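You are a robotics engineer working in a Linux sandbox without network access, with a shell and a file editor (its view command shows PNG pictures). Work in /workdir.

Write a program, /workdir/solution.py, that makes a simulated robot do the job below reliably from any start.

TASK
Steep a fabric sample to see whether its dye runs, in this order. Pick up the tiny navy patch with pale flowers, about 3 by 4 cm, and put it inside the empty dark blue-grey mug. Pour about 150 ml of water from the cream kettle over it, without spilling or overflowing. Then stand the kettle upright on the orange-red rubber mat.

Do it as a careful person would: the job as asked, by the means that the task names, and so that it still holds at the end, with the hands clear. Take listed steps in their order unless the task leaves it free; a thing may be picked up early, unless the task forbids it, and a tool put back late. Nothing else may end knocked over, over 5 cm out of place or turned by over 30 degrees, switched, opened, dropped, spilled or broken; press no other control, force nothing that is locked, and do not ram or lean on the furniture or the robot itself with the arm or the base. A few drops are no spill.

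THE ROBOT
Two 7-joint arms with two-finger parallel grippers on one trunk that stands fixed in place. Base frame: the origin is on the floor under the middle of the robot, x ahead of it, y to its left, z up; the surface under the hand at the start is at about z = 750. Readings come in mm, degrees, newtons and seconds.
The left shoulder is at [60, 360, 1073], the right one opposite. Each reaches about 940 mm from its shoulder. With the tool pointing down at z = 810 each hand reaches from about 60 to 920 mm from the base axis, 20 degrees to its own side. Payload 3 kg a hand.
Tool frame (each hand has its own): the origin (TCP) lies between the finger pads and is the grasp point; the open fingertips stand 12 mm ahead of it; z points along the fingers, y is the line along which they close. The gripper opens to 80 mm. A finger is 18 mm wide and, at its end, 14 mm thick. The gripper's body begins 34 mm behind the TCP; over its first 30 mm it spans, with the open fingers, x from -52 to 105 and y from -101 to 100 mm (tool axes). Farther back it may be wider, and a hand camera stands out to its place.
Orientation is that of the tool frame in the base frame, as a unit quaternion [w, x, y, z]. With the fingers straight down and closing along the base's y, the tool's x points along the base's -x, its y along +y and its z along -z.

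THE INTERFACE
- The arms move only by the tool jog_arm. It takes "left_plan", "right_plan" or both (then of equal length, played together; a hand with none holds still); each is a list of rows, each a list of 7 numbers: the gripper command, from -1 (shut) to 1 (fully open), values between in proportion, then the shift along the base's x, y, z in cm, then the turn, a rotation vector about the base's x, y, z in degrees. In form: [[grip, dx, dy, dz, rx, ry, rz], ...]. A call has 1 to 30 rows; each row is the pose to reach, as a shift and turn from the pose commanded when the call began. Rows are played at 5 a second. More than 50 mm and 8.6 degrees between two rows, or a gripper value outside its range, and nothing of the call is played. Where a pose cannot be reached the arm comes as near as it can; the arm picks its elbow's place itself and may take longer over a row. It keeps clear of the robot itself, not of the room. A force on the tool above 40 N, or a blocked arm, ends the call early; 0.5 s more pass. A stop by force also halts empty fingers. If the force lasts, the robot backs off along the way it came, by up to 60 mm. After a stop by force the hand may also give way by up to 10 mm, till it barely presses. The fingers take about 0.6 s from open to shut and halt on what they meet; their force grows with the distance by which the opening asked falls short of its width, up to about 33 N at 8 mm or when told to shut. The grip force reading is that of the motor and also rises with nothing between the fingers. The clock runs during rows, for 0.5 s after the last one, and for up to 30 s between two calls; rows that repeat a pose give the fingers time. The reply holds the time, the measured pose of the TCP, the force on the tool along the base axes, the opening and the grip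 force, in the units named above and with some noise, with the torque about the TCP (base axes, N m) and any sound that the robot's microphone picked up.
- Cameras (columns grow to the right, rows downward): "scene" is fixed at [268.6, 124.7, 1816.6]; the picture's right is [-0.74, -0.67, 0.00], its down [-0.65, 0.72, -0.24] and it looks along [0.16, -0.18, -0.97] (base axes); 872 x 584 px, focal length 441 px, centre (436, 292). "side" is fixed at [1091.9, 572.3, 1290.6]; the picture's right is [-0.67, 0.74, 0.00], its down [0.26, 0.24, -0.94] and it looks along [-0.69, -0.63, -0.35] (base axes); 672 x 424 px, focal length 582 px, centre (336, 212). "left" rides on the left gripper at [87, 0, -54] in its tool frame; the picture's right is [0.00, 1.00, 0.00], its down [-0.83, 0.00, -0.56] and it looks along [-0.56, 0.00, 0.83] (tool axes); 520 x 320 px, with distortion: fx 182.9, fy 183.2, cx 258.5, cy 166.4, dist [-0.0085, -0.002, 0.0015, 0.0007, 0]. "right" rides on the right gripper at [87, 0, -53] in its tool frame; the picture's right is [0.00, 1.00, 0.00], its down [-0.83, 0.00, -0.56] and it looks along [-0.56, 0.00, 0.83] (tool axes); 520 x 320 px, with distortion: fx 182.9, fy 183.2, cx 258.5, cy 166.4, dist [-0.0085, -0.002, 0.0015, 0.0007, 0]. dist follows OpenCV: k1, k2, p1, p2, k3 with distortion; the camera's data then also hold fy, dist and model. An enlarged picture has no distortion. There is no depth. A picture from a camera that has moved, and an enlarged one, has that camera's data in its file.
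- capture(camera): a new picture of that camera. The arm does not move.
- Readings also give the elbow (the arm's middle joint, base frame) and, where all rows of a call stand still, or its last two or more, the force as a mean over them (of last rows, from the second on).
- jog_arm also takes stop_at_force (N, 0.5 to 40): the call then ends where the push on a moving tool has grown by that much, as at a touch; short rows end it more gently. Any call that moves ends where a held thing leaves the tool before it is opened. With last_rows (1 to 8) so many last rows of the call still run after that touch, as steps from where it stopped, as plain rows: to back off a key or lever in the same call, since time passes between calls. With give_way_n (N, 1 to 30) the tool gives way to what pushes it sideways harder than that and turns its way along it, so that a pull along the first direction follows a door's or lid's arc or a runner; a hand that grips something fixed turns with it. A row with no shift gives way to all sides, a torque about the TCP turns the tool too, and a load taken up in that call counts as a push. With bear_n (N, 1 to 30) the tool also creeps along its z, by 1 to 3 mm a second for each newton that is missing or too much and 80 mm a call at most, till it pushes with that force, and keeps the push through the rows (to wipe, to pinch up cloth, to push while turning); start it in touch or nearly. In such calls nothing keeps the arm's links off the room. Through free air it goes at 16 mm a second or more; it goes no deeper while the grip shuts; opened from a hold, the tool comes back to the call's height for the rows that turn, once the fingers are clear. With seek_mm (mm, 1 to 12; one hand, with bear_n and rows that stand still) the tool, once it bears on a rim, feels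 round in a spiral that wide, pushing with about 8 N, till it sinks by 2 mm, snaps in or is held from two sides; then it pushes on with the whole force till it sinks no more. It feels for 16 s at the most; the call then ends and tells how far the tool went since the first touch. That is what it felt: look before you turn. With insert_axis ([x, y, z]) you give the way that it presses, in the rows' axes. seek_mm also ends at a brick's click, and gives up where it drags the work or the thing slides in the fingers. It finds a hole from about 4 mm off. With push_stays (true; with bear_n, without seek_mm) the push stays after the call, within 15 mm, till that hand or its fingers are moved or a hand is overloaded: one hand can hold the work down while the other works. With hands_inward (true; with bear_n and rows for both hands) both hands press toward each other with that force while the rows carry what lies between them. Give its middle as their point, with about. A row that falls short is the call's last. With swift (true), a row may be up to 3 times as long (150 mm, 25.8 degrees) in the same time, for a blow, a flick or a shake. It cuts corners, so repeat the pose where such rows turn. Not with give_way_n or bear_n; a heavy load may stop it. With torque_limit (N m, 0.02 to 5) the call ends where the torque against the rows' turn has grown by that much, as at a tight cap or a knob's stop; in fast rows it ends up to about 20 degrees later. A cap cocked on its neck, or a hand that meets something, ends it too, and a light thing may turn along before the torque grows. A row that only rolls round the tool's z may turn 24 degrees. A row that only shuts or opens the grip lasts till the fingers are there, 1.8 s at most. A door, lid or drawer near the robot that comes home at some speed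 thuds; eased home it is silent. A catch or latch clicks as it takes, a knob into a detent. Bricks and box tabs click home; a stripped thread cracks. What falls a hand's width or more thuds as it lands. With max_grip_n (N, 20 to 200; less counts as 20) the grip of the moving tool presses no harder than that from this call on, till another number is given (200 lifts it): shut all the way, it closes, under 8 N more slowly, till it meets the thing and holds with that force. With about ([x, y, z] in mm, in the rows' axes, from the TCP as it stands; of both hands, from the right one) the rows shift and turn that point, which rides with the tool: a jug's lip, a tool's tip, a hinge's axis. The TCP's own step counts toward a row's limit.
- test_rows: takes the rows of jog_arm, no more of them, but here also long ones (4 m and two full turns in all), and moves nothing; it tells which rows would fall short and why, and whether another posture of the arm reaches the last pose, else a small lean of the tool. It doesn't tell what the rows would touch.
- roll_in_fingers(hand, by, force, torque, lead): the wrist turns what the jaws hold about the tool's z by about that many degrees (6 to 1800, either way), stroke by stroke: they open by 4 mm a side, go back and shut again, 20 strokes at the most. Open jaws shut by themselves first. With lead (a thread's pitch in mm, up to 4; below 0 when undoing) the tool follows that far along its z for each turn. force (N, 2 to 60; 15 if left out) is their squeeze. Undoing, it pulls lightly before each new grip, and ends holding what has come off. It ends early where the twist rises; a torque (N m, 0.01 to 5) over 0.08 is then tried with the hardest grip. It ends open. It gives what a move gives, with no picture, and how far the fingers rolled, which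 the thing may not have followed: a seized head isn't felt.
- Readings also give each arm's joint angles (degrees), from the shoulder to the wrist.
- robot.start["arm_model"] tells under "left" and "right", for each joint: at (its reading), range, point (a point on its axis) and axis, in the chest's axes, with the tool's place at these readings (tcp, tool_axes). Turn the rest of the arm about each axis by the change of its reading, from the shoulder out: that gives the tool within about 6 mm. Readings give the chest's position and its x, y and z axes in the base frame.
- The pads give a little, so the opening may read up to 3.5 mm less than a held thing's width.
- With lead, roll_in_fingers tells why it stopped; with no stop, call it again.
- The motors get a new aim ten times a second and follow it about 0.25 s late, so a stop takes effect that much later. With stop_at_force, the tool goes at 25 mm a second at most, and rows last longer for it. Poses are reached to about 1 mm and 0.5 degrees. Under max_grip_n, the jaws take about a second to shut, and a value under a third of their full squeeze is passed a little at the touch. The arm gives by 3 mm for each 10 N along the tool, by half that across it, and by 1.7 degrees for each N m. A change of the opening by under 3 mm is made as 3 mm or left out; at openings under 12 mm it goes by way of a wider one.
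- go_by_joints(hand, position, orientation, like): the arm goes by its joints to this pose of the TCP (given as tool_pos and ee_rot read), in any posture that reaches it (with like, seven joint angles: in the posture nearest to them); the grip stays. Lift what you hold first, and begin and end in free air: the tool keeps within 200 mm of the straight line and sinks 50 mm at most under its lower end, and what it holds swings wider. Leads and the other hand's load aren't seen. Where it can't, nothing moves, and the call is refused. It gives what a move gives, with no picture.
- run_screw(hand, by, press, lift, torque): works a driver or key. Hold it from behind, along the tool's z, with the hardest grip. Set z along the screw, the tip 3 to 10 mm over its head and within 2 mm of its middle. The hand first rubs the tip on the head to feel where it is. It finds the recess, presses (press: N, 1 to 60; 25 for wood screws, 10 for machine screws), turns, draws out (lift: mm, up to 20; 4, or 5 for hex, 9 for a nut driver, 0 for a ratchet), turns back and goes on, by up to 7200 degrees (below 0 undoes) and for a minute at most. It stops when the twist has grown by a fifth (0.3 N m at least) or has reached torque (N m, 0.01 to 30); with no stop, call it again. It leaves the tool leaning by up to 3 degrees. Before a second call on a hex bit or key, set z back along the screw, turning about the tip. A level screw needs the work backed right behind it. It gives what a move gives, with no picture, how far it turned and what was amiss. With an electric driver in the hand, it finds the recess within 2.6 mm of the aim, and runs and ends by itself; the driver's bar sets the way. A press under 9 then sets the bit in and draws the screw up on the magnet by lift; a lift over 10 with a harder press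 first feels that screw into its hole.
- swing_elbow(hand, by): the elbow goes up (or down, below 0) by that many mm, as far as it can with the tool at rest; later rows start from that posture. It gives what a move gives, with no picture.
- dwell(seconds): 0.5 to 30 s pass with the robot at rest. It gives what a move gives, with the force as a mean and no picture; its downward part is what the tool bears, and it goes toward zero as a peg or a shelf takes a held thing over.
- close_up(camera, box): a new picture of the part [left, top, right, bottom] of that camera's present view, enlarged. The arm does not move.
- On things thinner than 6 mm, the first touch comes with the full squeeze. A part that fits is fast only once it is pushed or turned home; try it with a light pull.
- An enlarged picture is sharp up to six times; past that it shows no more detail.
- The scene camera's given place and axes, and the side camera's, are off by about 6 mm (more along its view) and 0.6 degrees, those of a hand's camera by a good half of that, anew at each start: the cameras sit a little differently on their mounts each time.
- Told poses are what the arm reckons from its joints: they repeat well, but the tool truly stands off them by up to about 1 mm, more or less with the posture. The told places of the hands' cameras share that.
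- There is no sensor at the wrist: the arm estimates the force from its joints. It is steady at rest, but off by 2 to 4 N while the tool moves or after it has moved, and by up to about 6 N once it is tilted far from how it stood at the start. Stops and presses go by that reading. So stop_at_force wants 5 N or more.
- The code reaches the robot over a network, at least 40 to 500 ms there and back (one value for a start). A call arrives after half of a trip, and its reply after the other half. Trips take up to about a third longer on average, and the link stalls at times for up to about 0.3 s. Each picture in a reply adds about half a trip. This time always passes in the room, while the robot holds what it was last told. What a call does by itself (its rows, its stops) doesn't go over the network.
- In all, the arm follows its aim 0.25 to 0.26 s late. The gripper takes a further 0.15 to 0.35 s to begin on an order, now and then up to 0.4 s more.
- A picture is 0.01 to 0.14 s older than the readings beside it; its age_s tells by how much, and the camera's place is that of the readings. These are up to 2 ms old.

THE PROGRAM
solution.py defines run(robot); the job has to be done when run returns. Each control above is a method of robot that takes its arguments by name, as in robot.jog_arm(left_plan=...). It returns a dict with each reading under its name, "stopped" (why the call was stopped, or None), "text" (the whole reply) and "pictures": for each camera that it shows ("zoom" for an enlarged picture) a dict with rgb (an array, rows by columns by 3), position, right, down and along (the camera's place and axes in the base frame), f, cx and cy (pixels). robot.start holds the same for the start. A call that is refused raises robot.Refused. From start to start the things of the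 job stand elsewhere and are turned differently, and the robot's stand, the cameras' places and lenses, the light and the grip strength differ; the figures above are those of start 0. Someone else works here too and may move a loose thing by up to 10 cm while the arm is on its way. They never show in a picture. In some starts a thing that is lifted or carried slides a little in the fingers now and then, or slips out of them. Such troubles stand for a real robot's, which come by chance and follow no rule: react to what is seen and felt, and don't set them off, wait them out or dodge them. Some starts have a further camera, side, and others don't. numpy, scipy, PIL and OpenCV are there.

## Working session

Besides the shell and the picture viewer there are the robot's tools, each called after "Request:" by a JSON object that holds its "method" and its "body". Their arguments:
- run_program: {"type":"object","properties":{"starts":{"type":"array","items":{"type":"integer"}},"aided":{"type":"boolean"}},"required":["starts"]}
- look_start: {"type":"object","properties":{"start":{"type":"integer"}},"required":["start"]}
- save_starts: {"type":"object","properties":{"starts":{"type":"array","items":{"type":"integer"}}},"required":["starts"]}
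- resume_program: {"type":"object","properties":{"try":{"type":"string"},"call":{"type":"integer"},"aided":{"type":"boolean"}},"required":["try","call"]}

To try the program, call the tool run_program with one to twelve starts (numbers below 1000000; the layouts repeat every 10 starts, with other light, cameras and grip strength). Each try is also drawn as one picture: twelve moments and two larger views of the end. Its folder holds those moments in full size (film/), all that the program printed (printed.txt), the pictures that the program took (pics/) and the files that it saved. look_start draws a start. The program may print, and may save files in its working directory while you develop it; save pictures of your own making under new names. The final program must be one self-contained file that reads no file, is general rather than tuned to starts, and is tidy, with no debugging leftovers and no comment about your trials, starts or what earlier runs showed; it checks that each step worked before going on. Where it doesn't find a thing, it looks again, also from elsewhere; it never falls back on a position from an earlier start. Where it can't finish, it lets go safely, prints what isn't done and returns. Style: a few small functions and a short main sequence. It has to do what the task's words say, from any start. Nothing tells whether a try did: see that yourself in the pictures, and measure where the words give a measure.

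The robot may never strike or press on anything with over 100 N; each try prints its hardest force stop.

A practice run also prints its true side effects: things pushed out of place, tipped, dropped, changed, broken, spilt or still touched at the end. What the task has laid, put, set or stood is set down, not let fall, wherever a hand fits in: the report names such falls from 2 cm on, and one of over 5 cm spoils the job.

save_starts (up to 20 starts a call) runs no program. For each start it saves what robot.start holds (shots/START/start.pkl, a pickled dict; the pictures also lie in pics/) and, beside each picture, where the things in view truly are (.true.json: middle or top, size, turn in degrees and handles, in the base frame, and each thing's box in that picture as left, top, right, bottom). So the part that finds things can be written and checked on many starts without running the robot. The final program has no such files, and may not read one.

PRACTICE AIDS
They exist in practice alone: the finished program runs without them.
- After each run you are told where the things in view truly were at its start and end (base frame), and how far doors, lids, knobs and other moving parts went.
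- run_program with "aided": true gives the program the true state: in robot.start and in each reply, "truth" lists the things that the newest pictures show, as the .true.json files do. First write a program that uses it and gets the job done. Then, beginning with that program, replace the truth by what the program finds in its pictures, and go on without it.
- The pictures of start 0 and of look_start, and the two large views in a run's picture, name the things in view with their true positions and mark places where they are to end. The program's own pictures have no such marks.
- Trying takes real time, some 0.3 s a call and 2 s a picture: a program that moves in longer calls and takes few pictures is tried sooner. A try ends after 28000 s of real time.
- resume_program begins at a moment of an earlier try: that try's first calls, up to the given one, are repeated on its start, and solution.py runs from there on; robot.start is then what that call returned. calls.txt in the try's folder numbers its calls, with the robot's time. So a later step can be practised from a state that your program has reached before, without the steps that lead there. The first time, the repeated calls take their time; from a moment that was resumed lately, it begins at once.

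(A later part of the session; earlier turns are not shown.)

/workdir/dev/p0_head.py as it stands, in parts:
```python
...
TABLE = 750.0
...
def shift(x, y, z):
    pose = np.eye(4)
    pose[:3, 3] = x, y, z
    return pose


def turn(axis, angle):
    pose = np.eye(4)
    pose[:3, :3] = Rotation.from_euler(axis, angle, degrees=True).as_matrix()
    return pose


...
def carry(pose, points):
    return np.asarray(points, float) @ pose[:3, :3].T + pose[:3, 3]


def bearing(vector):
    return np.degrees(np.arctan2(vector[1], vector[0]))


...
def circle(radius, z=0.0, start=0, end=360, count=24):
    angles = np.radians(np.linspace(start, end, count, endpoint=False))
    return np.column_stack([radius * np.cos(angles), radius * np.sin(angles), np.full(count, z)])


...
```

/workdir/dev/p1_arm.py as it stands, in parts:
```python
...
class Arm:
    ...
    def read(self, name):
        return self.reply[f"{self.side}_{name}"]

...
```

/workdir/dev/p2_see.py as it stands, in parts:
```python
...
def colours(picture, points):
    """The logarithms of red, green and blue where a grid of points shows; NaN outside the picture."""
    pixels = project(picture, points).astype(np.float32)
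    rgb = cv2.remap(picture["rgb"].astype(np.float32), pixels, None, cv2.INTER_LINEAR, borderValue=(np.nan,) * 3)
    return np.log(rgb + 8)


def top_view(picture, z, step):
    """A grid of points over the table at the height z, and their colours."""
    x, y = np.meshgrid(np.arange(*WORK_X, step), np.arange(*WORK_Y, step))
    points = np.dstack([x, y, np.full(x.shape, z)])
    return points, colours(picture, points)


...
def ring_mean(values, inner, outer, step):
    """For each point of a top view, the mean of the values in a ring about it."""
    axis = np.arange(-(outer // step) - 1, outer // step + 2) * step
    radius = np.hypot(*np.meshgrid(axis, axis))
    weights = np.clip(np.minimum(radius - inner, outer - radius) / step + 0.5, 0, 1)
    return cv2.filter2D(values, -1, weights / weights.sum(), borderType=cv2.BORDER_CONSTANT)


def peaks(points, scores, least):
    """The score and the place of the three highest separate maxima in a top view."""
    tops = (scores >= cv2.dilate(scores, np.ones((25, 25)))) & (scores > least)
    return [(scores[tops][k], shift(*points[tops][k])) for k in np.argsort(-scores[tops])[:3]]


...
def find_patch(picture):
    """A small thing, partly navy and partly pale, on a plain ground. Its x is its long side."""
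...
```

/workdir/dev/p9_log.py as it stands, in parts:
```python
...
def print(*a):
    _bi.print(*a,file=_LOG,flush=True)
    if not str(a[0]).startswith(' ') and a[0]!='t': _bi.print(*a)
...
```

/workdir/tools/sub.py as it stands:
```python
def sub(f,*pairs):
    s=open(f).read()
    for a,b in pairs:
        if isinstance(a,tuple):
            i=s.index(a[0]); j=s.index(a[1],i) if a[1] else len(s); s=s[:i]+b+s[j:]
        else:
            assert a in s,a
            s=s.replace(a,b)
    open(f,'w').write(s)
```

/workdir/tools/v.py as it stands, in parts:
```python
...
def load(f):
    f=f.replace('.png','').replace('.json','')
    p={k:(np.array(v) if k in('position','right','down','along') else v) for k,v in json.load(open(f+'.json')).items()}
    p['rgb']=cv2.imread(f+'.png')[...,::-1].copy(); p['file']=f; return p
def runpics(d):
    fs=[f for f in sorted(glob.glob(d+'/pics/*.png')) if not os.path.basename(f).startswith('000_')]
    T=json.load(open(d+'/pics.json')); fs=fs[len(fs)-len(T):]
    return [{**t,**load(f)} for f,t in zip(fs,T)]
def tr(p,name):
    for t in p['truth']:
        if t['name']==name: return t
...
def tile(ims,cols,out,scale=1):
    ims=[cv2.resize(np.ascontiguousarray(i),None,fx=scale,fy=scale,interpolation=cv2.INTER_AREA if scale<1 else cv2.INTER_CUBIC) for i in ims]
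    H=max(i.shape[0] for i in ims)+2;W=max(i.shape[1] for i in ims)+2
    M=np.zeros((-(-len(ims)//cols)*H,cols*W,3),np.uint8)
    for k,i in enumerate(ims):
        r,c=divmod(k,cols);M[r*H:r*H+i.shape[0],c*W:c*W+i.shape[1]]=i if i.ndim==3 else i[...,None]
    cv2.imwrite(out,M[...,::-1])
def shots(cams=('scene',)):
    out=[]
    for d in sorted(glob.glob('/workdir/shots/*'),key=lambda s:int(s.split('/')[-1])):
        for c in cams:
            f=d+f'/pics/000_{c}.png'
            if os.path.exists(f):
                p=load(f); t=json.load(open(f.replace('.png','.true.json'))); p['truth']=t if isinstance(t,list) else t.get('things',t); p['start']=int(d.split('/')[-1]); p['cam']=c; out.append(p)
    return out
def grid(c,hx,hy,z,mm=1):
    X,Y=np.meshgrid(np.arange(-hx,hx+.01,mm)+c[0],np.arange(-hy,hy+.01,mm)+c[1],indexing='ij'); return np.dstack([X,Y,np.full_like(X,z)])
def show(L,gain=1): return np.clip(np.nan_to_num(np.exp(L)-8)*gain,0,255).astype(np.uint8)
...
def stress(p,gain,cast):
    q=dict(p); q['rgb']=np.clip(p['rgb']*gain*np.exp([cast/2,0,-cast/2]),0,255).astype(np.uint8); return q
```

View /workdir/view/m.png

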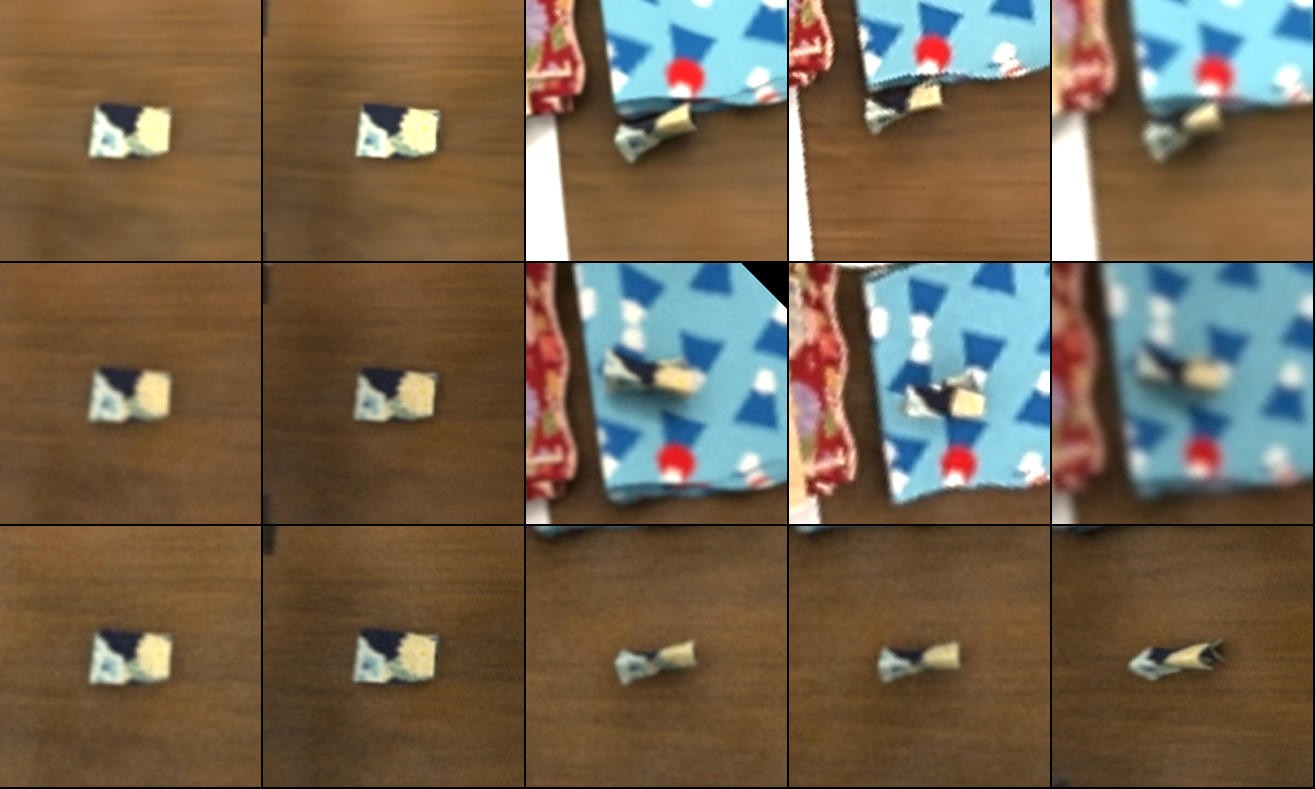

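```bash
cd /workdir && cat > /tmp/pdata.py <<'E'
exec(open('/workdir/tools/v.py').read())
import pickle
D=[]
for p in shots(('scene',)):
    t=tr(p,'navy floral patch')
    if t: p['t']=np.array(t['centre']); p['tag']='shot'; D.append(p)
for d in sorted(glob.glob('/workdir/runs/01[0123]_*')):
    n=int(d[-1]); dy={1:-50,2:-50,6:50,7:50,9:50}.get(n,0); picked=False; k=0
    for p in runpics(d):
        w=p['who']
        if 'drop_in_mug' in w: picked=True
        if 'zoom' in p['file']: continue
        if d.endswith('013_start25') and picked: break
        if '013' in d and 'pick_patch' in w:
            t=tr(p,'navy floral patch'); p['t']=t and np.array(t['centre']); k+=1
            if k>11: continue
            p['tag']='drop' if picked else 'first'
        elif not picked and ('pick_patch' in w or p['cam']=='scene'): p['t']=np.array([520,-230+dy,753.]); p['tag']='first'
        elif picked and '011_start35' in d and 'pick_patch' in w and k<9: p['t']=None; p['tag']='none'; k+=1
        elif picked and 'take_kettle' in w and w.endswith('look') and k<1 and '013' not in d: p['t']=None; p['tag']='none'; k+=1
        else: continue
        p.pop('truth'); D.append(p)
pickle.dump(D,open('/tmp/pdata.pkl','wb')); print(len(D),{t:sum(p['tag']==t for p in D) for t in('shot','first','drop','none')})
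E
python /tmp/pdata.py; cat > /tmp/a.py <<'E'
exec(open('/workdir/tools/v.py').read())
import pickle
D=pickle.load(open('/tmp/pdata.pkl','rb'))
rows={}
for p in D:
    if p['tag']!='first': continue
    f=find_patch(p)
    if f is None: continue
    f=shift(*f[:3,3])@turn('z',85)
    for name,o in (('cream',(-10,0)),('navy',(3,6.5)),('pale',(12,-6))):
        L=colours(p,carry(f,np.array([circle(r,count=12)+[*o,0] for r in (0.5,2)]))).reshape(-1,3); r,g,b=np.median(L,axis=0)
        rows.setdefault((name,p['cam']=='scene'),[]).append([np.exp(g)-8,r-b,r-g])
np.set_printoptions(precision=2,suppress=True)
for k,v in rows.items(): v=np.array(v); print(k,len(v),'G,R-B,R-G min',v.min(0),'med',np.median(v,0),'max',v.max(0))
E
python /tmp/a.py
```

```text
154 {'shot': 20, 'first': 85, 'drop': 21, 'none': 28}
('cream', True) 31 G,R-B,R-G min [65.7   0.28  0.03] med [189.05   0.4    0.08] max [222.08   0.5    0.14]
('navy', True) 31 G,R-B,R-G min [54.55 -0.04 -0.08] med [199.     0.11  -0.03] max [232.36   0.21   0.02]
('pale', True) 31 G,R-B,R-G min [40.51 -0.12 -0.09] med [145.67   0.02  -0.04] max [190.62   0.11   0.02]
('cream', False) 50 G,R-B,R-G min [156.68   0.33   0.05] med [192.12   0.39   0.08] max [240.04   0.49   0.13]
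('navy', False) 50 G,R-B,R-G min [47.22 -0.01 -0.05] med [183.95   0.17  -0.01] max [237.27   0.3    0.05]
('pale', False) 50 G,R-B,R-G min [22.82 -0.31 -0.08] med [83.64 -0.01 -0.03] max [153.22   0.14   0.03]
```

```bash
cd /workdir && sed -i "s/('navy',(3,6.5)),('pale',(12,-6))/('navy',(4,-6)),('pale',(14,2))/" /tmp/a.py && python /tmp/a.py | grep -v cream; cat > /tmp/np.py <<'E'
def find_patch2(picture):
    """A fleck of navy between a cream flower and a pale blue one, with no more navy around. Its x is its long side."""
    points, seen = top_view(picture, TABLE + 5, 1)
    red, green, blue = np.moveaxis(seen, -1, 0)
    navy = ((green < np.log(72)) & (abs(red - blue + 0.1) < 0.4) & (abs(red-green)<0.18)).astype(np.float32)
    cream = ((green > np.log(120)) & (abs(red - blue - 0.45) < 0.2) & (red - green < 0.2)).astype(np.float32)
    pale = ((green > np.log(100)) & (abs(red - blue) < 0.22)).astype(np.float32)
    flowers = np.min([ring_mean(navy, 0, 8, 1) / 0.12, ring_mean(cream, 0, 20, 1) / 0.06, ring_mean(pale, 0, 20, 1) / 0.05],axis=0)
    ground = ring_mean(navy, 26, 44, 1) / 0.12 + ring_mean(cream, 28, 44, 1) / 0.25
    fits = []
    for score, spot in peaks(points, np.tanh(flowers) - ground, 0):
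        near = np.linalg.norm(points - spot[:3, 3], axis=-1) < 24
        one, other = (points[near & (flower > 0)].mean(axis=0) for flower in (cream, pale))
        fits.append((score, shift(*one) @ turn("z", bearing(other - one)) @ shift(10, 0, 0)))
    return best_of(fits, 0.5)
E
cat > /tmp/pt.py <<'E'
exec(open('/workdir/tools/v.py').read()); exec(open('/tmp/np.py').read())
import pickle
from multiprocessing import Pool
D=pickle.load(open('/tmp/pdata.pkl','rb'))
g,c=(float(sys.argv[1]),float(sys.argv[2])) if len(sys.argv)>1 else (1,0)
def job(i):
    p=stress(D[i],g,c); global best_of
    F=[]
    def best_of(fits,least): F.extend(fits)
    find_patch2(p); t=p['t']; tol=32 if p['cam']=='scene' else 15
    good=[(s,f) for s,f in F if t is not None and np.hypot(*(f[:2,3]-t[:2]))<tol]; bad=[(s,f) for s,f in F if not(t is not None and np.hypot(*(f[:2,3]-t[:2]))<tol)]
    return (good[0] if good else (0,None)),(bad[0] if bad else (0,None))
with Pool(2) as pool: R=pool.map(job,range(len(D)))
for tag in ('shot','first','drop','none'):
    for sc in (True,False):
        I=[i for i,p in enumerate(D) if p['tag']==tag and (p['cam']=='scene')==sc]
        if not I: continue
        T=sorted((round(float(R[i][0][0]),2),i) for i in I if D[i]['t'] is not None); B=sorted(((round(float(R[i][1][0]),2),i,R[i][1][1][:2,3].round().astype(int).tolist()) for i in I if R[i][1][1] is not None),reverse=True)
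        print(tag,'scene' if sc else 'hand',len(I),'true',T[:9 if tag=='drop' else 5],'rivals',B[:4])
        if tag=='first' and not sc:
            E=np.array([[*(R[i][0][1][:2,3]-D[i]['t'][:2]),bearing(R[i][0][1][:,0])] for i in I if R[i][0][1] is not None]); print('   err mean',E.mean(0).round(1),'std',E.std(0).round(1),'min',E.min(0).round(1),'max',E.max(0).round(1))
E
OMP_NUM_THREADS=1 python /tmp/pt.py
```

```text
('navy', True) 31 G,R-B,R-G min [23.46 -0.4  -0.14] med [32.56 -0.25 -0.05] max [59.19 -0.04  0.04]
('pale', True) 31 G,R-B,R-G min [144.08  -0.09  -0.11] med [201.51   0.    -0.07] max [233.23   0.09  -0.01]
('navy', False) 50 G,R-B,R-G min [25.54 -0.38 -0.11] med [33.74 -0.28 -0.05] max [45.04 -0.18 -0.01]
('pale', False) 50 G,R-B,R-G min [128.35  -0.17  -0.16] med [178.22   0.    -0.07] max [247.06   0.09  -0.03]
shot scene 20 true [(0.97, 14), (0.97, 15), (0.99, 0), (0.99, 1), (0.99, 2)] rivals [(0.89, 4, [833, -183]), (0.71, 18, [832, -184]), (0.58, 5, [914, 510]), (0.53, 12, [830, -192])]
first scene 35 true [(0.0, 115), (0.0, 116), (0.0, 117), (0.0, 118), (0.0, 119)] rivals [(0.85, 92, [808, -126]), (0.81, 84, [815, -141]), (0.75, 104, [955, 569]), (0.62, 56, [789, 284])]
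first hand 50 true [(0.99, 81), (1.0, 22), (1.0, 23), (1.0, 27), (1.0, 28)] rivals [(0.75, 98, [838, 144]), (0.58, 143, [749, -8]), (0.5, 78, [619, -69]), (0.48, 144, [908, 33])]
   err mean [ -1.3  -1.6 104. ] std [2.  2.2 2.1] min [-7.3 -8.1 97.7] max [  2.4   4.8 107.9]
drop scene 4 true [(0.75, 130), (0.76, 137), (0.89, 146), (0.9, 150)] rivals [(0.52, 146, [958, -368]), (0.5, 150, [817, -6]), (0.29, 137, [754, -163]), (0.22, 130, [753, -161])]
drop hand 17 true [(0.0, 132), (0.0, 133), (0.0, 136), (0.58, 131), (0.6, 134), (0.67, 135), (0.67, 147), (0.69, 151), (0.75, 148)] rivals [(0.79, 145, [749, -18]), (0.71, 152, [638, -141]), (0.71, 151, [640, -132]), (0.71, 148, [640, -140])]
none scene 2 true [] rivals [(0.2, 55, [197, 525]), (0.16, 48, [733, -159])]
none hand 26 true [] rivals [(0.7, 71, [627, 547]), (0.65, 79, [795, -372]), (0.62, 53, [916, 271]), (0.58, 43, [330, -329])]<string>:13: RuntimeWarning: Mean of empty slice.
numpy/_core/_methods.py:136: RuntimeWarning: invalid value encountered in divide
  ret = um.true_divide(
<string>:13: RuntimeWarning: Mean of empty slice.
numpy/_core/_methods.py:136: RuntimeWarning: invalid value encountered in divide
  ret = um.true_divide(
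/tmp/pt.py:18: RuntimeWarning: invalid value encountered in cast
  T=sorted((round(float(R[i][0][0]),2),i) for i in I if D[i]['t'] is not None); B=sorted(((round(float(R[i][1][0]),2),i,R[i][1][1][:2,3].round().astype(int).tolist()) for i in I if R[i][1][1] is not None),reverse=True)
```

```bash
cd /workdir && cat > /tmp/np.py <<'E'
def find_patch2(picture):
    points, seen = top_view(picture, TABLE + 5, 1)
    red, green, blue = np.moveaxis(seen, -1, 0)
    navy = (green < np.log(80)) & (abs(red - blue + 0.15) < 0.35) & (abs(red - green) < 0.16)
    cream = (green > np.log(110)) & (abs(red - blue - 0.42) < 0.22) & (abs(red - green - 0.08) < 0.11)
    pale = (green > np.log(90)) & (abs(red - blue) < 0.24) & (red - green < 0.06)
    navy,cream,pale=(m.astype(np.float32) for m in (navy,cream,pale))
    one, middle, other = ring_mean(cream, 0, 5, 1)/0.8, ring_mean(navy, 0, 7, 1)/0.2, ring_mean(pale, 0, 5, 1)/0.5
    row = np.max([np.minimum(np.roll(one, way, (0, 1)), np.roll(other, -way, (0, 1))) for way in circle(11.5,count=16)[:, :2].round().astype(int)], axis=0)
    ground = ring_mean(navy, 26, 44, 1) / 0.2 + ring_mean(cream, 24, 36, 1) / 0.5
    fits = []
    for score, spot in peaks(points, np.minimum(np.minimum(row,middle),1) - ground, 0):
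        near = np.linalg.norm(points - spot[:3, 3], axis=-1) < 22
        one, other = (points[near & (flower > 0)].mean(axis=0) for flower in (cream, pale))
        fits.append((score, shift(*one) @ turn("z", bearing(other - one)) @ shift(10, 0, 0)))
    return best_of(fits, 0.5)
E
OMP_NUM_THREADS=1 python /tmp/pt.py 2>&1 | grep -v Warn
```

```text
  ret = um.true_divide(
  ret = um.true_divide(
  T=sorted((round(float(R[i][0][0]),2),i) for i in I if D[i]['t'] is not None); B=sorted(((round(float(R[i][1][0]),2),i,R[i][1][1][:2,3].round().astype(int).tolist()) for i in I if R[i][1][1] is not None),reverse=True)
shot scene 20 true [(1.0, 0), (1.0, 1), (1.0, 2), (1.0, 3), (1.0, 4)] rivals [(0.55, 5, [907, 502])]
first scene 35 true [(0.0, 115), (0.0, 116), (0.0, 117), (0.0, 118), (0.0, 119)] rivals [(0.49, 118, [632, 514]), (0.48, 117, [962, 171]), (0.46, 115, [963, 171]), (0.45, 119, [962, 172])]
first hand 50 true [(1.0, 22), (1.0, 23), (1.0, 27), (1.0, 28), (1.0, 32)] rivals []
   err mean [ -1.8  -0.4 103.4] std [2.  2.4 1.9] min [-7.5 -6.8 98. ] max [  2.1   6.  107.2]
drop scene 4 true [(0.91, 130), (0.91, 137), (0.97, 146), (0.97, 150)] rivals [(0.66, 150, [818, -6]), (0.65, 146, [818, -6]), (0.54, 130, [855, 554]), (0.52, 137, [855, 554])]
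drop hand 17 true [(0.0, 132), (0.0, 133), (0.0, 136), (0.74, 123), (0.84, 135), (0.85, 131), (0.86, 134), (0.9, 152), (0.91, 148)] rivals [(0.79, 149, [957, 211]), (0.77, 145, [749, -16]), (0.7, 152, [640, -146]), (0.7, 148, [640, -145])]
none scene 2 true [] rivals [(0.42, 55, [833, 244]), (0.42, 48, [833, 244])]
none hand 26 true [] rivals [(0.83, 59, [887, 127]), (0.75, 103, [882, 124]), (0.73, 53, [-9223372036854775808, -9223372036854775808]), (0.73, 39, [385, -281])]
```

```bash
cd /workdir && cat >> /tmp/pt.py <<'E'
if len(sys.argv)==1:
    ims=[]
    def crop(i,c,s):
        im=show(colours(D[i],grid(c,50,50,TABLE+5,0.55)[::-1,::-1].copy()),1.2); cv2.putText(im,f'{i} {D[i]["cam"][0]} {s:.2f}',(2,12),0,0.45,(255,255,0),1); ims.append(im)
    I=[i for i in range(len(D)) if R[i][1][1] is not None and np.isfinite(R[i][1][1]).all()]
    for i in sorted(I,key=lambda i:-R[i][1][0])[:14]: crop(i,R[i][1][1][:2,3],R[i][1][0])
    for i in sorted([i for i in range(len(D)) if D[i]['tag']=='drop'],key=lambda i:R[i][0][0])[:7]: crop(i,D[i]['t'][:2],R[i][0][0])
    tile(ims,7,'view/m.png',1)
E
OMP_NUM_THREADS=1 python /tmp/pt.py >/dev/null 2>&1
```

```text
(no output)
```

View /workdir/view/m.png

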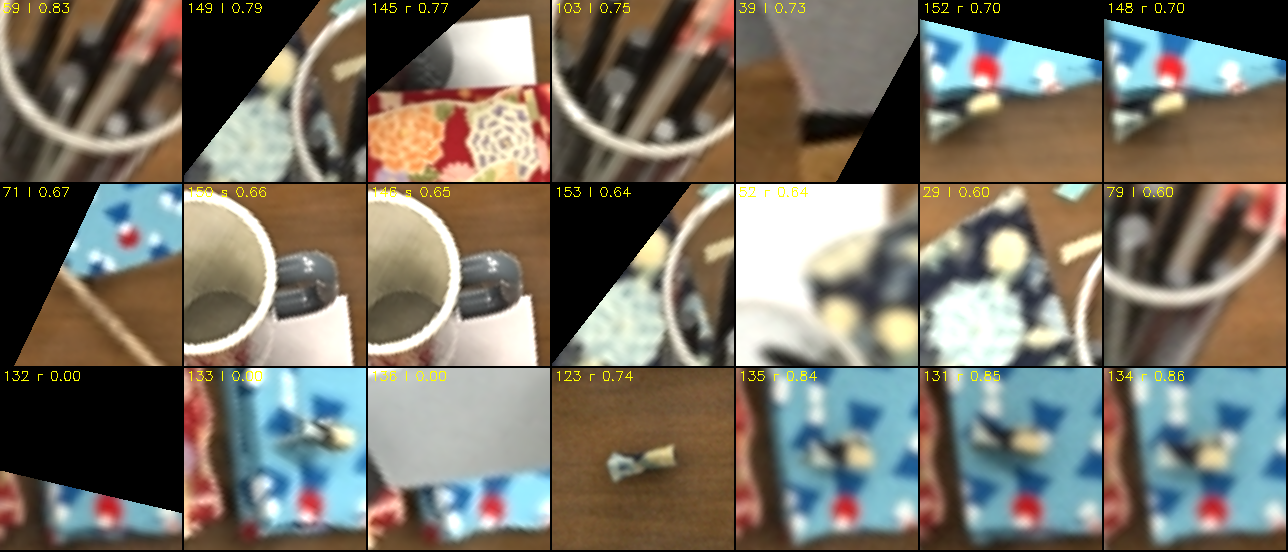

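```bash
cd /workdir && python - <<'E'
exec(open('/workdir/tools/sub.py').read())
sub('/tmp/pdata.py',("        else: continue\n","        elif 'in_mug>locate>look' in w and 'pick_patch' not in w and '013' not in d and not '011_start35' in d: p['t']=None if picked else np.array([520,-230+dy,753.]); p['tag']='mug'\n        else: continue\n"),
 ("if d.endswith('013_start25') and picked: break","if d.endswith('013_start25') and picked or 'stand_kettle' in w or d.endswith('013_start20') and 'pour' in w: break"))
sub('/tmp/pt.py',("('shot','first','drop','none')","('shot','first','drop','none','mug')"),("tol=32 if p['cam']=='scene' else 15","tol=32 if p['cam']=='scene' or p['tag']=='drop' else 15"))
E
python /tmp/pdata.py; cat > /tmp/np.py <<'E'
def find_patch2(picture):
    points, seen = top_view(picture, TABLE + 5, 1)
    red, green, blue = np.moveaxis(seen, -1, 0)
    navy = (green < np.log(80)) & (abs(red - blue + 0.18) < 0.3) & (abs(red - green + 0.03) < 0.16)
    cream = (green > np.log(110)) & (abs(red - blue - 0.42) < 0.22) & (abs(red - green - 0.08) < 0.11)
    pale = (green > np.log(90)) & (abs(red - blue) < 0.24) & (red - green < 0.06)
    dark=~(green>np.log(60))&~(abs(red-blue)>0.5)
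    navy,cream,pale,dark=(m.astype(np.float32) for m in (navy,cream,pale,dark))
    one, middle, other = ring_mean(cream, 0, 5, 1)/0.8, ring_mean(navy, 0, 7, 1)/0.15, ring_mean(pale, 0, 5, 1)/0.5
    row = np.max([np.minimum(np.roll(one, way, (0, 1)), np.roll(other, -way, (0, 1))) for way in circle(11.5,count=16)[:, :2].round().astype(int)], axis=0)
    ground = ring_mean(dark, 24, 44, 1) / 0.25 + ring_mean(cream, 24, 36, 1) / 0.5
    fits = []
    for score, spot in peaks(points, np.minimum(np.minimum(row,middle),1) - ground, 0.1):
        near = np.linalg.norm(points - spot[:3, 3], axis=-1) < 22
        one, other = (points[near & (flower > 0)].mean(axis=0) for flower in (cream, pale))
        fits.append((score, shift(*one) @ turn("z", bearing(other - one)) @ shift(10, 0, 0)))
    return best_of(fits, 0.5)
E
OMP_NUM_THREADS=1 python /tmp/pt.py 2>&1 | grep -v Warn; for a in "0.78 0.13" "1.25 -0.13"; do echo $a; OMP_NUM_THREADS=1 python /tmp/pt.py $a 2>&1 | grep -v Warn; done
```

```text
187 {'shot': 20, 'first': 80, 'drop': 21, 'none': 28}
shot scene 20 true [(1.0, 0), (1.0, 1), (1.0, 2), (1.0, 3), (1.0, 4)] rivals [(0.72, 5, [849, 243])]
first scene 30 true [(1.0, 20), (1.0, 22), (1.0, 27), (1.0, 29), (1.0, 34)] rivals []
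first hand 50 true [(0.27, 152), (1.0, 23), (1.0, 24), (1.0, 30), (1.0, 31)] rivals [(0.32, 24, [629, -38])]
   err mean [ -1.8  -0.5 103.4] std [2.  2.3 2. ] min [-7.5 -6.6 98. ] max [  1.9   6.  109.4]
drop scene 4 true [(0.88, 163), (0.88, 170), (0.96, 179), (0.96, 183)] rivals [(0.71, 183, [964, 210]), (0.71, 179, [964, 210]), (0.62, 170, [960, 152])]
drop hand 17 true [(0.0, 165), (0.0, 169), (0.55, 166), (0.69, 156), (0.83, 182), (0.84, 164), (0.84, 167), (0.84, 168), (0.85, 181)] rivals [(0.77, 166, [964, 154]), (0.73, 169, [962, 156]), (0.7, 167, [971, 177]), (0.69, 168, [959, 159])]
none scene 2 true [] rivals [(0.65, 65, [385, 415]), (0.65, 58, [385, 415])]
none hand 26 true [] rivals [(0.89, 63, [926, 161]), (0.87, 62, [965, 183]), (0.83, 77, [902, 316]), (0.81, 131, [967, 219])]
mug hand 38 true [(1.0, 21), (1.0, 28), (1.0, 35), (1.0, 42), (1.0, 49)] rivals [(0.86, 94, [777, -122]), (0.75, 76, [962, 211]), (0.74, 100, [958, 110]), (0.74, 52, [961, 165])]
0.78 0.13
shot scene 20 true [(0.22, 0), (0.95, 5), (1.0, 1), (1.0, 2), (1.0, 3)] rivals [(0.57, 5, [955, 153]), (0.36, 0, [650, -211])]
first scene 30 true [(0.6, 84), (0.62, 34), (0.75, 36), (1.0, 20), (1.0, 22)] rivals [(0.6, 34, [708, -154]), (0.58, 36, [707, -156]), (0.18, 84, [653, 549])]
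first hand 50 true [(0.0, 135), (0.27, 152), (1.0, 23), (1.0, 24), (1.0, 30)] rivals [(0.9, 135, [513, -165]), (0.42, 134, [716, -100]), (0.2, 81, [647, -136])]
   err mean [-2.2  3.2 97.9] std [2.1 2.6 2.1] min [-8.5 -3.2 93.6] max [  1.7   9.3 101.6]
drop scene 4 true [(0.87, 163), (0.88, 170), (0.95, 179), (0.95, 183)] rivals [(0.5, 163, [792, -191]), (0.45, 183, [960, 213]), (0.43, 179, [960, 213]), (0.42, 170, [744, -167])]
drop hand 17 true [(0.0, 165), (0.0, 169), (0.5, 156), (0.74, 182), (0.77, 164), (0.8, 167), (0.8, 186), (0.82, 168), (0.83, 181)] rivals [(0.76, 182, [637, -147]), (0.68, 186, [639, -150]), (0.67, 168, [823, -213]), (0.63, 169, [960, 157])]
none scene 2 true [] rivals [(0.24, 65, [779, -206]), (0.24, 58, [726, -157])]
none hand 26 true [] rivals [(0.72, 63, [960, 167]), (0.71, 131, [963, 207]), (0.69, 33, [961, 155]), (0.68, 62, [962, 175])]
mug hand 38 true [(0.0, 133), (1.0, 21), (1.0, 28), (1.0, 35), (1.0, 42)] rivals [(0.81, 133, [507, -168]), (0.77, 88, [802, -138]), (0.76, 106, [796, -231]), (0.73, 25, [798, -185])]
1.25 -0.13
Still running in the background as job /tmp/bash_jobs.1000/81c3a50ec831 (pid 4269).
```

```bash
cd /workdir; ls; ls runs; wc -l dev/*.py; cat build.sh trouble.sh; cat dev/p0_head.py dev/p1_arm.py
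```

```text
build.sh
dev
dev_011
pics
runs
shots
solution.py
start0
tools
trouble.sh
view
002_start0
003_start0
004_start7
005_start1
006_start1
007_start0
008_start21
009_start20
009_start22
010_start20
010_start23
010_start24
010_start29
011_start30
011_start35
011_start36
011_start37
011_start38
011_start39
012_start40
012_start41
012_start42
012_start43
012_start44
012_start45
012_start46
012_start47
012_start48
012_start49
013_start20
013_start21
013_start23
013_start25
013_start26
013_start27
   80 dev/base.py
   15 dev/e1.py
   17 dev/e2.py
   28 dev/e3.py
   55 dev/e4.py
   27 dev/e5.py
   27 dev/kin.py
  110 dev/p0_head.py
  117 dev/p1_arm.py
  194 dev/p2_see.py
   21 dev/p2_stub.py
  121 dev/p3_data.py
  308 dev/p3_job.py
   38 dev/p8_trouble.py
   66 dev/p9_log.py
    8 dev/scenes.py
 1232 total
cd /workdir; cat dev/p0_head.py dev/p1_arm.py dev/p2_see.py dev/p3_job.py dev/p9_log.py > solution.py; cd /tmp && python -c "exec(open('/workdir/solution.py').read())"
cd /workdir; sh build.sh; cat dev/p8_trouble.py dev/scenes.py >> solution.py
"""Steep a fabric patch: patch into the mug, 150 ml of water over it, kettle onto the mat.

Lengths are in mm and angles in degrees; poses are 4x4 matrices in the base frame.
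The right arm does the work. The left one lends its camera and may turn the kettle.
"""
from itertools import pairwise, product, takewhile

import cv2
import numpy as np
from scipy.ndimage import uniform_filter1d
from scipy.optimize import minimize
from scipy.spatial.transform import Rotation

WANTED_ML = 150.0
TABLE = 750.0
CLEAR = TABLE + 300  # a hand at this height passes over the kettle
CARRY = TABLE + 320  # the hand's height with the kettle, whose foot then passes over the pen cup
WORK_X, WORK_Y = (170, 980), (-520, 620)  # what the arms reach of the table
MAT_TOP, MAT_SIZE = TABLE + 6, (240, 120)
RIM, RIM_OUTER, RIM_INNER = TABLE + 102, 40.8, 36.3  # the mug, a cone inside
MUG_DEPTH, MUG_FLOOR = 96.0, 24.9
CAMERA, CAMERA_PITCH = np.array([87.0, 0, -53.5]), 34.3  # a hand's camera in its tool frame
WRIST_RANGE = (-185, 109)  # the last joint's, less a margin


class Unfinished(Exception):
    """A step that could not be done."""


def require(condition, otherwise):
    if not condition:
        raise Unfinished(otherwise)


# ---------------------------------------------------------------- geometry

def shift(x, y, z):
    pose = np.eye(4)
    pose[:3, 3] = x, y, z
    return pose


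def turn(axis, angle):
    pose = np.eye(4)
    pose[:3, :3] = Rotation.from_euler(axis, angle, degrees=True).as_matrix()
    return pose


def raised(pose, z):
    return shift(0, 0, max(0, z - pose[2, 3])) @ pose


def carry(pose, points):
    return np.asarray(points, float) @ pose[:3, :3].T + pose[:3, 3]


def bearing(vector):
    return np.degrees(np.arctan2(vector[1], vector[0]))


def wrap(angle, low=-180):
    return (angle - low) % 360 + low


def apart(a, b):
    return np.linalg.norm((a - b)[:2, 3])


def gap(a, b):
    """The shift and the rotation vector that lead from pose a to pose b."""
    return b[:3, 3] - a[:3, 3], Rotation.from_matrix(b[:3, :3] @ a[:3, :3].T).as_rotvec(degrees=True)


def blend(a, b, share):
    move, spin = gap(a, b)
    pose = shift(*(a[:3, 3] + share * move))
    pose[:3, :3] = Rotation.from_rotvec(share * spin, degrees=True).as_matrix() @ a[:3, :3]
    return pose


def circle(radius, z=0.0, start=0, end=360, count=24):
    angles = np.radians(np.linspace(start, end, count, endpoint=False))
    return np.column_stack([radius * np.cos(angles), radius * np.sin(angles), np.full(count, z)])


def downward(point, yaw, lean=0.0):
    """Fingers down, the camera on the side that yaw names, the fingers leaning toward that side."""
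    return shift(*point) @ turn("z", yaw) @ turn("y", -lean) @ turn("x", 180)


def viewpoint(distance, slant, yaw, lean):
    """The hand's pose whose camera looks at the origin from above, or at a slant along x."""
    return turn("y", -slant) @ downward((0, 0, distance), yaw, lean) @ shift(*-CAMERA)


# The kettle's frame stands in the middle of its foot, with x toward the handle.
# It is drawn from convex parts, in one channel each for black, for cream and for the air beside the handle.
BLACK, CREAM, AIR = (255, 0, 0), (0, 255, 0), (0, 0, 255)
BALL = np.vstack([circle(np.cos(a), np.sin(a), count=10) for a in np.radians([-70, -35, 0, 35, 70])])
BARS = list(pairwise([(66, 0, 184), (98, 0, 184), (115, 0, 176), (122, 0, 158),
                      (122, 0, 72), (115, 0, 55), (98, 0, 47), (78, 0, 47)]))
HALO = [(AIR, np.vstack([20 * BALL + a, 20 * BALL + b])) for a, b in BARS[:3]]
HANDLE = [(BLACK, np.vstack([11.5 * BALL + a, 11.5 * BALL + b])) for a, b in BARS]
BODY = [(BLACK, np.vstack([circle(78, 0), circle(78, 17)])), (CREAM, np.vstack([circle(76, 17), circle(60, 192)]))]
LID = [(BLACK, np.vstack([circle(60, 197), circle(60, 201), circle(35, 208), (-78, -5, 196), (-78, 5, 196)])),
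       (BLACK, np.vstack([circle(12, 222), circle(10, 229), circle(5, 208)]) - [18, 0, 0])]
SPOUT, TOP_BAR = np.array([-82.0, 0, 196]), (84, 0, 184)
HOOK = downward((100, 0, 148), 180, 90)  # the hand, level, its fingertips shut behind the handle
HOOK_POSTURE = [-18, 57, 63, 126, 113, 39, -6]
HOOK_YAWS = (-105, -60)  # the ways the handle may point for the right arm to hook it


# ---------------------------------------------------------------- the arms

class Arm:
    """One arm, with the pose and the opening that it was last told."""

    def __init__(self, robot, side):
        self.robot, self.side, self.reply = robot, side, robot.start
        self.sign = 1 if side == "right" else -1  # the left arm mirrors the right one
        self.shoulder = np.array(robot.start["arm_model"][side]["point"][0]) + robot.start["chest position"]
        self.goal, self.opening = self.pose(), 80.0

    def read(self, name):
        return self.reply[f"{self.side}_{name}"]

    def pose(self):
        pose = shift(*self.read("tool_pos"))
        pose[:3, :3] = Rotation.from_quat(np.roll(self.read("ee_rot"), -1)).as_matrix()
        return pose

    def outward(self, pose):
        return bearing(pose[:3, 3] - self.shoulder)

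    def wrist(self, pose):
        """About how the last joint stands when the hand points down in this pose."""
        return wrap(self.sign * (180 - bearing(pose[:, 0]) + self.outward(pose)), np.mean(WRIST_RANGE) - 180)

    def plan(self, poses):
        gaps = [gap(self.goal, pose) for pose in poses]
        rows = [[self.opening / 40 - 1, *map(float, [*move / 10, *spin])] for move, spin in gaps]
        return {f"{self.side}_plan": rows}

    def reaches(self, *poses):
        return "short" not in self.robot.test_rows(**self.plan(poses))["text"]

    def follow(self, *poses, step=40, twist=7, **options):
        """Moves through the poses, by step and twist a row at most; tells whether it arrived."""
        rows = []
        for a, b in pairwise((self.goal, *poses)):
            move, spin = map(np.linalg.norm, gap(a, b))
            count = int(np.ceil(max(move / step, spin / twist, 1) - 1e-6))
            rows += [blend(a, b, (k + 1) / count) for k in range(count)]
        for first in range(0, len(rows), 24):
            part = rows[first:first + 24]
            self.reply = self.robot.jog_arm(**self.plan(part), **options)
            move, spin = map(np.linalg.norm, gap(part[-1], self.pose()))
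            if self.reply["stopped"] or move > 8 or spin > 4:
                self.goal = self.pose()
                return False
            self.goal = part[-1]
        return True

    def go(self, *poses, **options):
        require(self.follow(*poses, **options), self.reply["stopped"] or f"the {self.side} arm fell short")

    def grip(self, opening):
        self.opening = float(opening)
        self.follow(*[self.goal] * 3)
        return self.read("grip_width")

    def pinches(self):
        """Whether the fingers are shut with something thin between them."""
        return self.opening == 0 and 1 < self.read("grip_width") < 15

    def rise(self, z):
        if self.goal[2, 3] < z - 5:
            self.follow(raised(self.goal, z), step=30)

    def swing(self, pose, posture=None):
        """Goes by the joints, elbow up unless a posture is given; tells whether the arm can."""
        posture = posture or [self.sign * self.outward(pose), 0, 0, 115, 0, 70, self.wrist(pose)]
        quaternion = np.roll(Rotation.from_matrix(pose[:3, :3]).as_quat(), 1)
        try:
            self.reply = self.robot.go_by_joints(hand=self.side, position=pose[:3, 3].tolist(),
                                                 orientation=quaternion.tolist(), like=list(map(float, posture)))
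        except self.robot.Refused:
            return False
        self.goal = self.pose() if self.reply["stopped"] else pose
        require(not self.reply["stopped"], self.reply["stopped"])
        return True

    def travel(self, pose):
        """Goes to a pose, over what stands on the table; tells whether the arm can."""
        if np.allclose(pose, self.goal, atol=0.01):
            return True
        heights = [TABLE + 170]
        if apart(pose, self.goal) > 150:
            heights.insert(0, CLEAR)
        self.rise(heights[0])
        if not any(self.swing(raised(pose, z)) for z in heights):
            return False
        return np.allclose(pose, self.goal) or self.reaches(pose) and self.follow(pose)

    def park(self):
        """Goes high up to its own side, fingers down."""
        self.travel(downward((380, self.shoulder[1] - self.sign * 180, TABLE + 450), 180))

    def look_down(self, spot, distance):
        """Puts the camera that far over a spot, at a slant if the arm is too short; tells whether it can."""
        over = shift(*spot[:3, 3]) @ turn("z", self.outward(spot))
        return any(self.travel(over @ viewpoint(distance, slant, self.sign * yaw, 25))
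                   for slant in (0, 15, 30) for yaw in (300, 240))

    def picture(self, centre=None, radius=0.0):
        """A picture from the hand's camera, enlarged about centre if that is given."""
        if centre is None:
            return self.robot.capture(camera=self.side)["pictures"][self.side]
        camera = dict(self.robot.start["pictures"][self.side])
        view = self.pose() @ shift(*CAMERA) @ turn("y", -CAMERA_PITCH)
        camera.update(position=view[:3, 3], right=view[:3, 1], down=-view[:3, 0], along=view[:3, 2])
        half = max(27, radius * camera["f"] / ((centre[:3, 3] - view[:3, 3]) @ view[:3, 2]))
        size = np.array(camera["rgb"].shape[1::-1])
        half = np.minimum(half * size / size[1], size / 2)
        middle = np.clip(project(camera, centre[:3, 3]), half, size - half)
        box = np.concatenate([middle - half, middle + half]).astype(int).tolist()
        return self.robot.close_up(camera=self.side, box=box)["pictures"]["zoom"]
```

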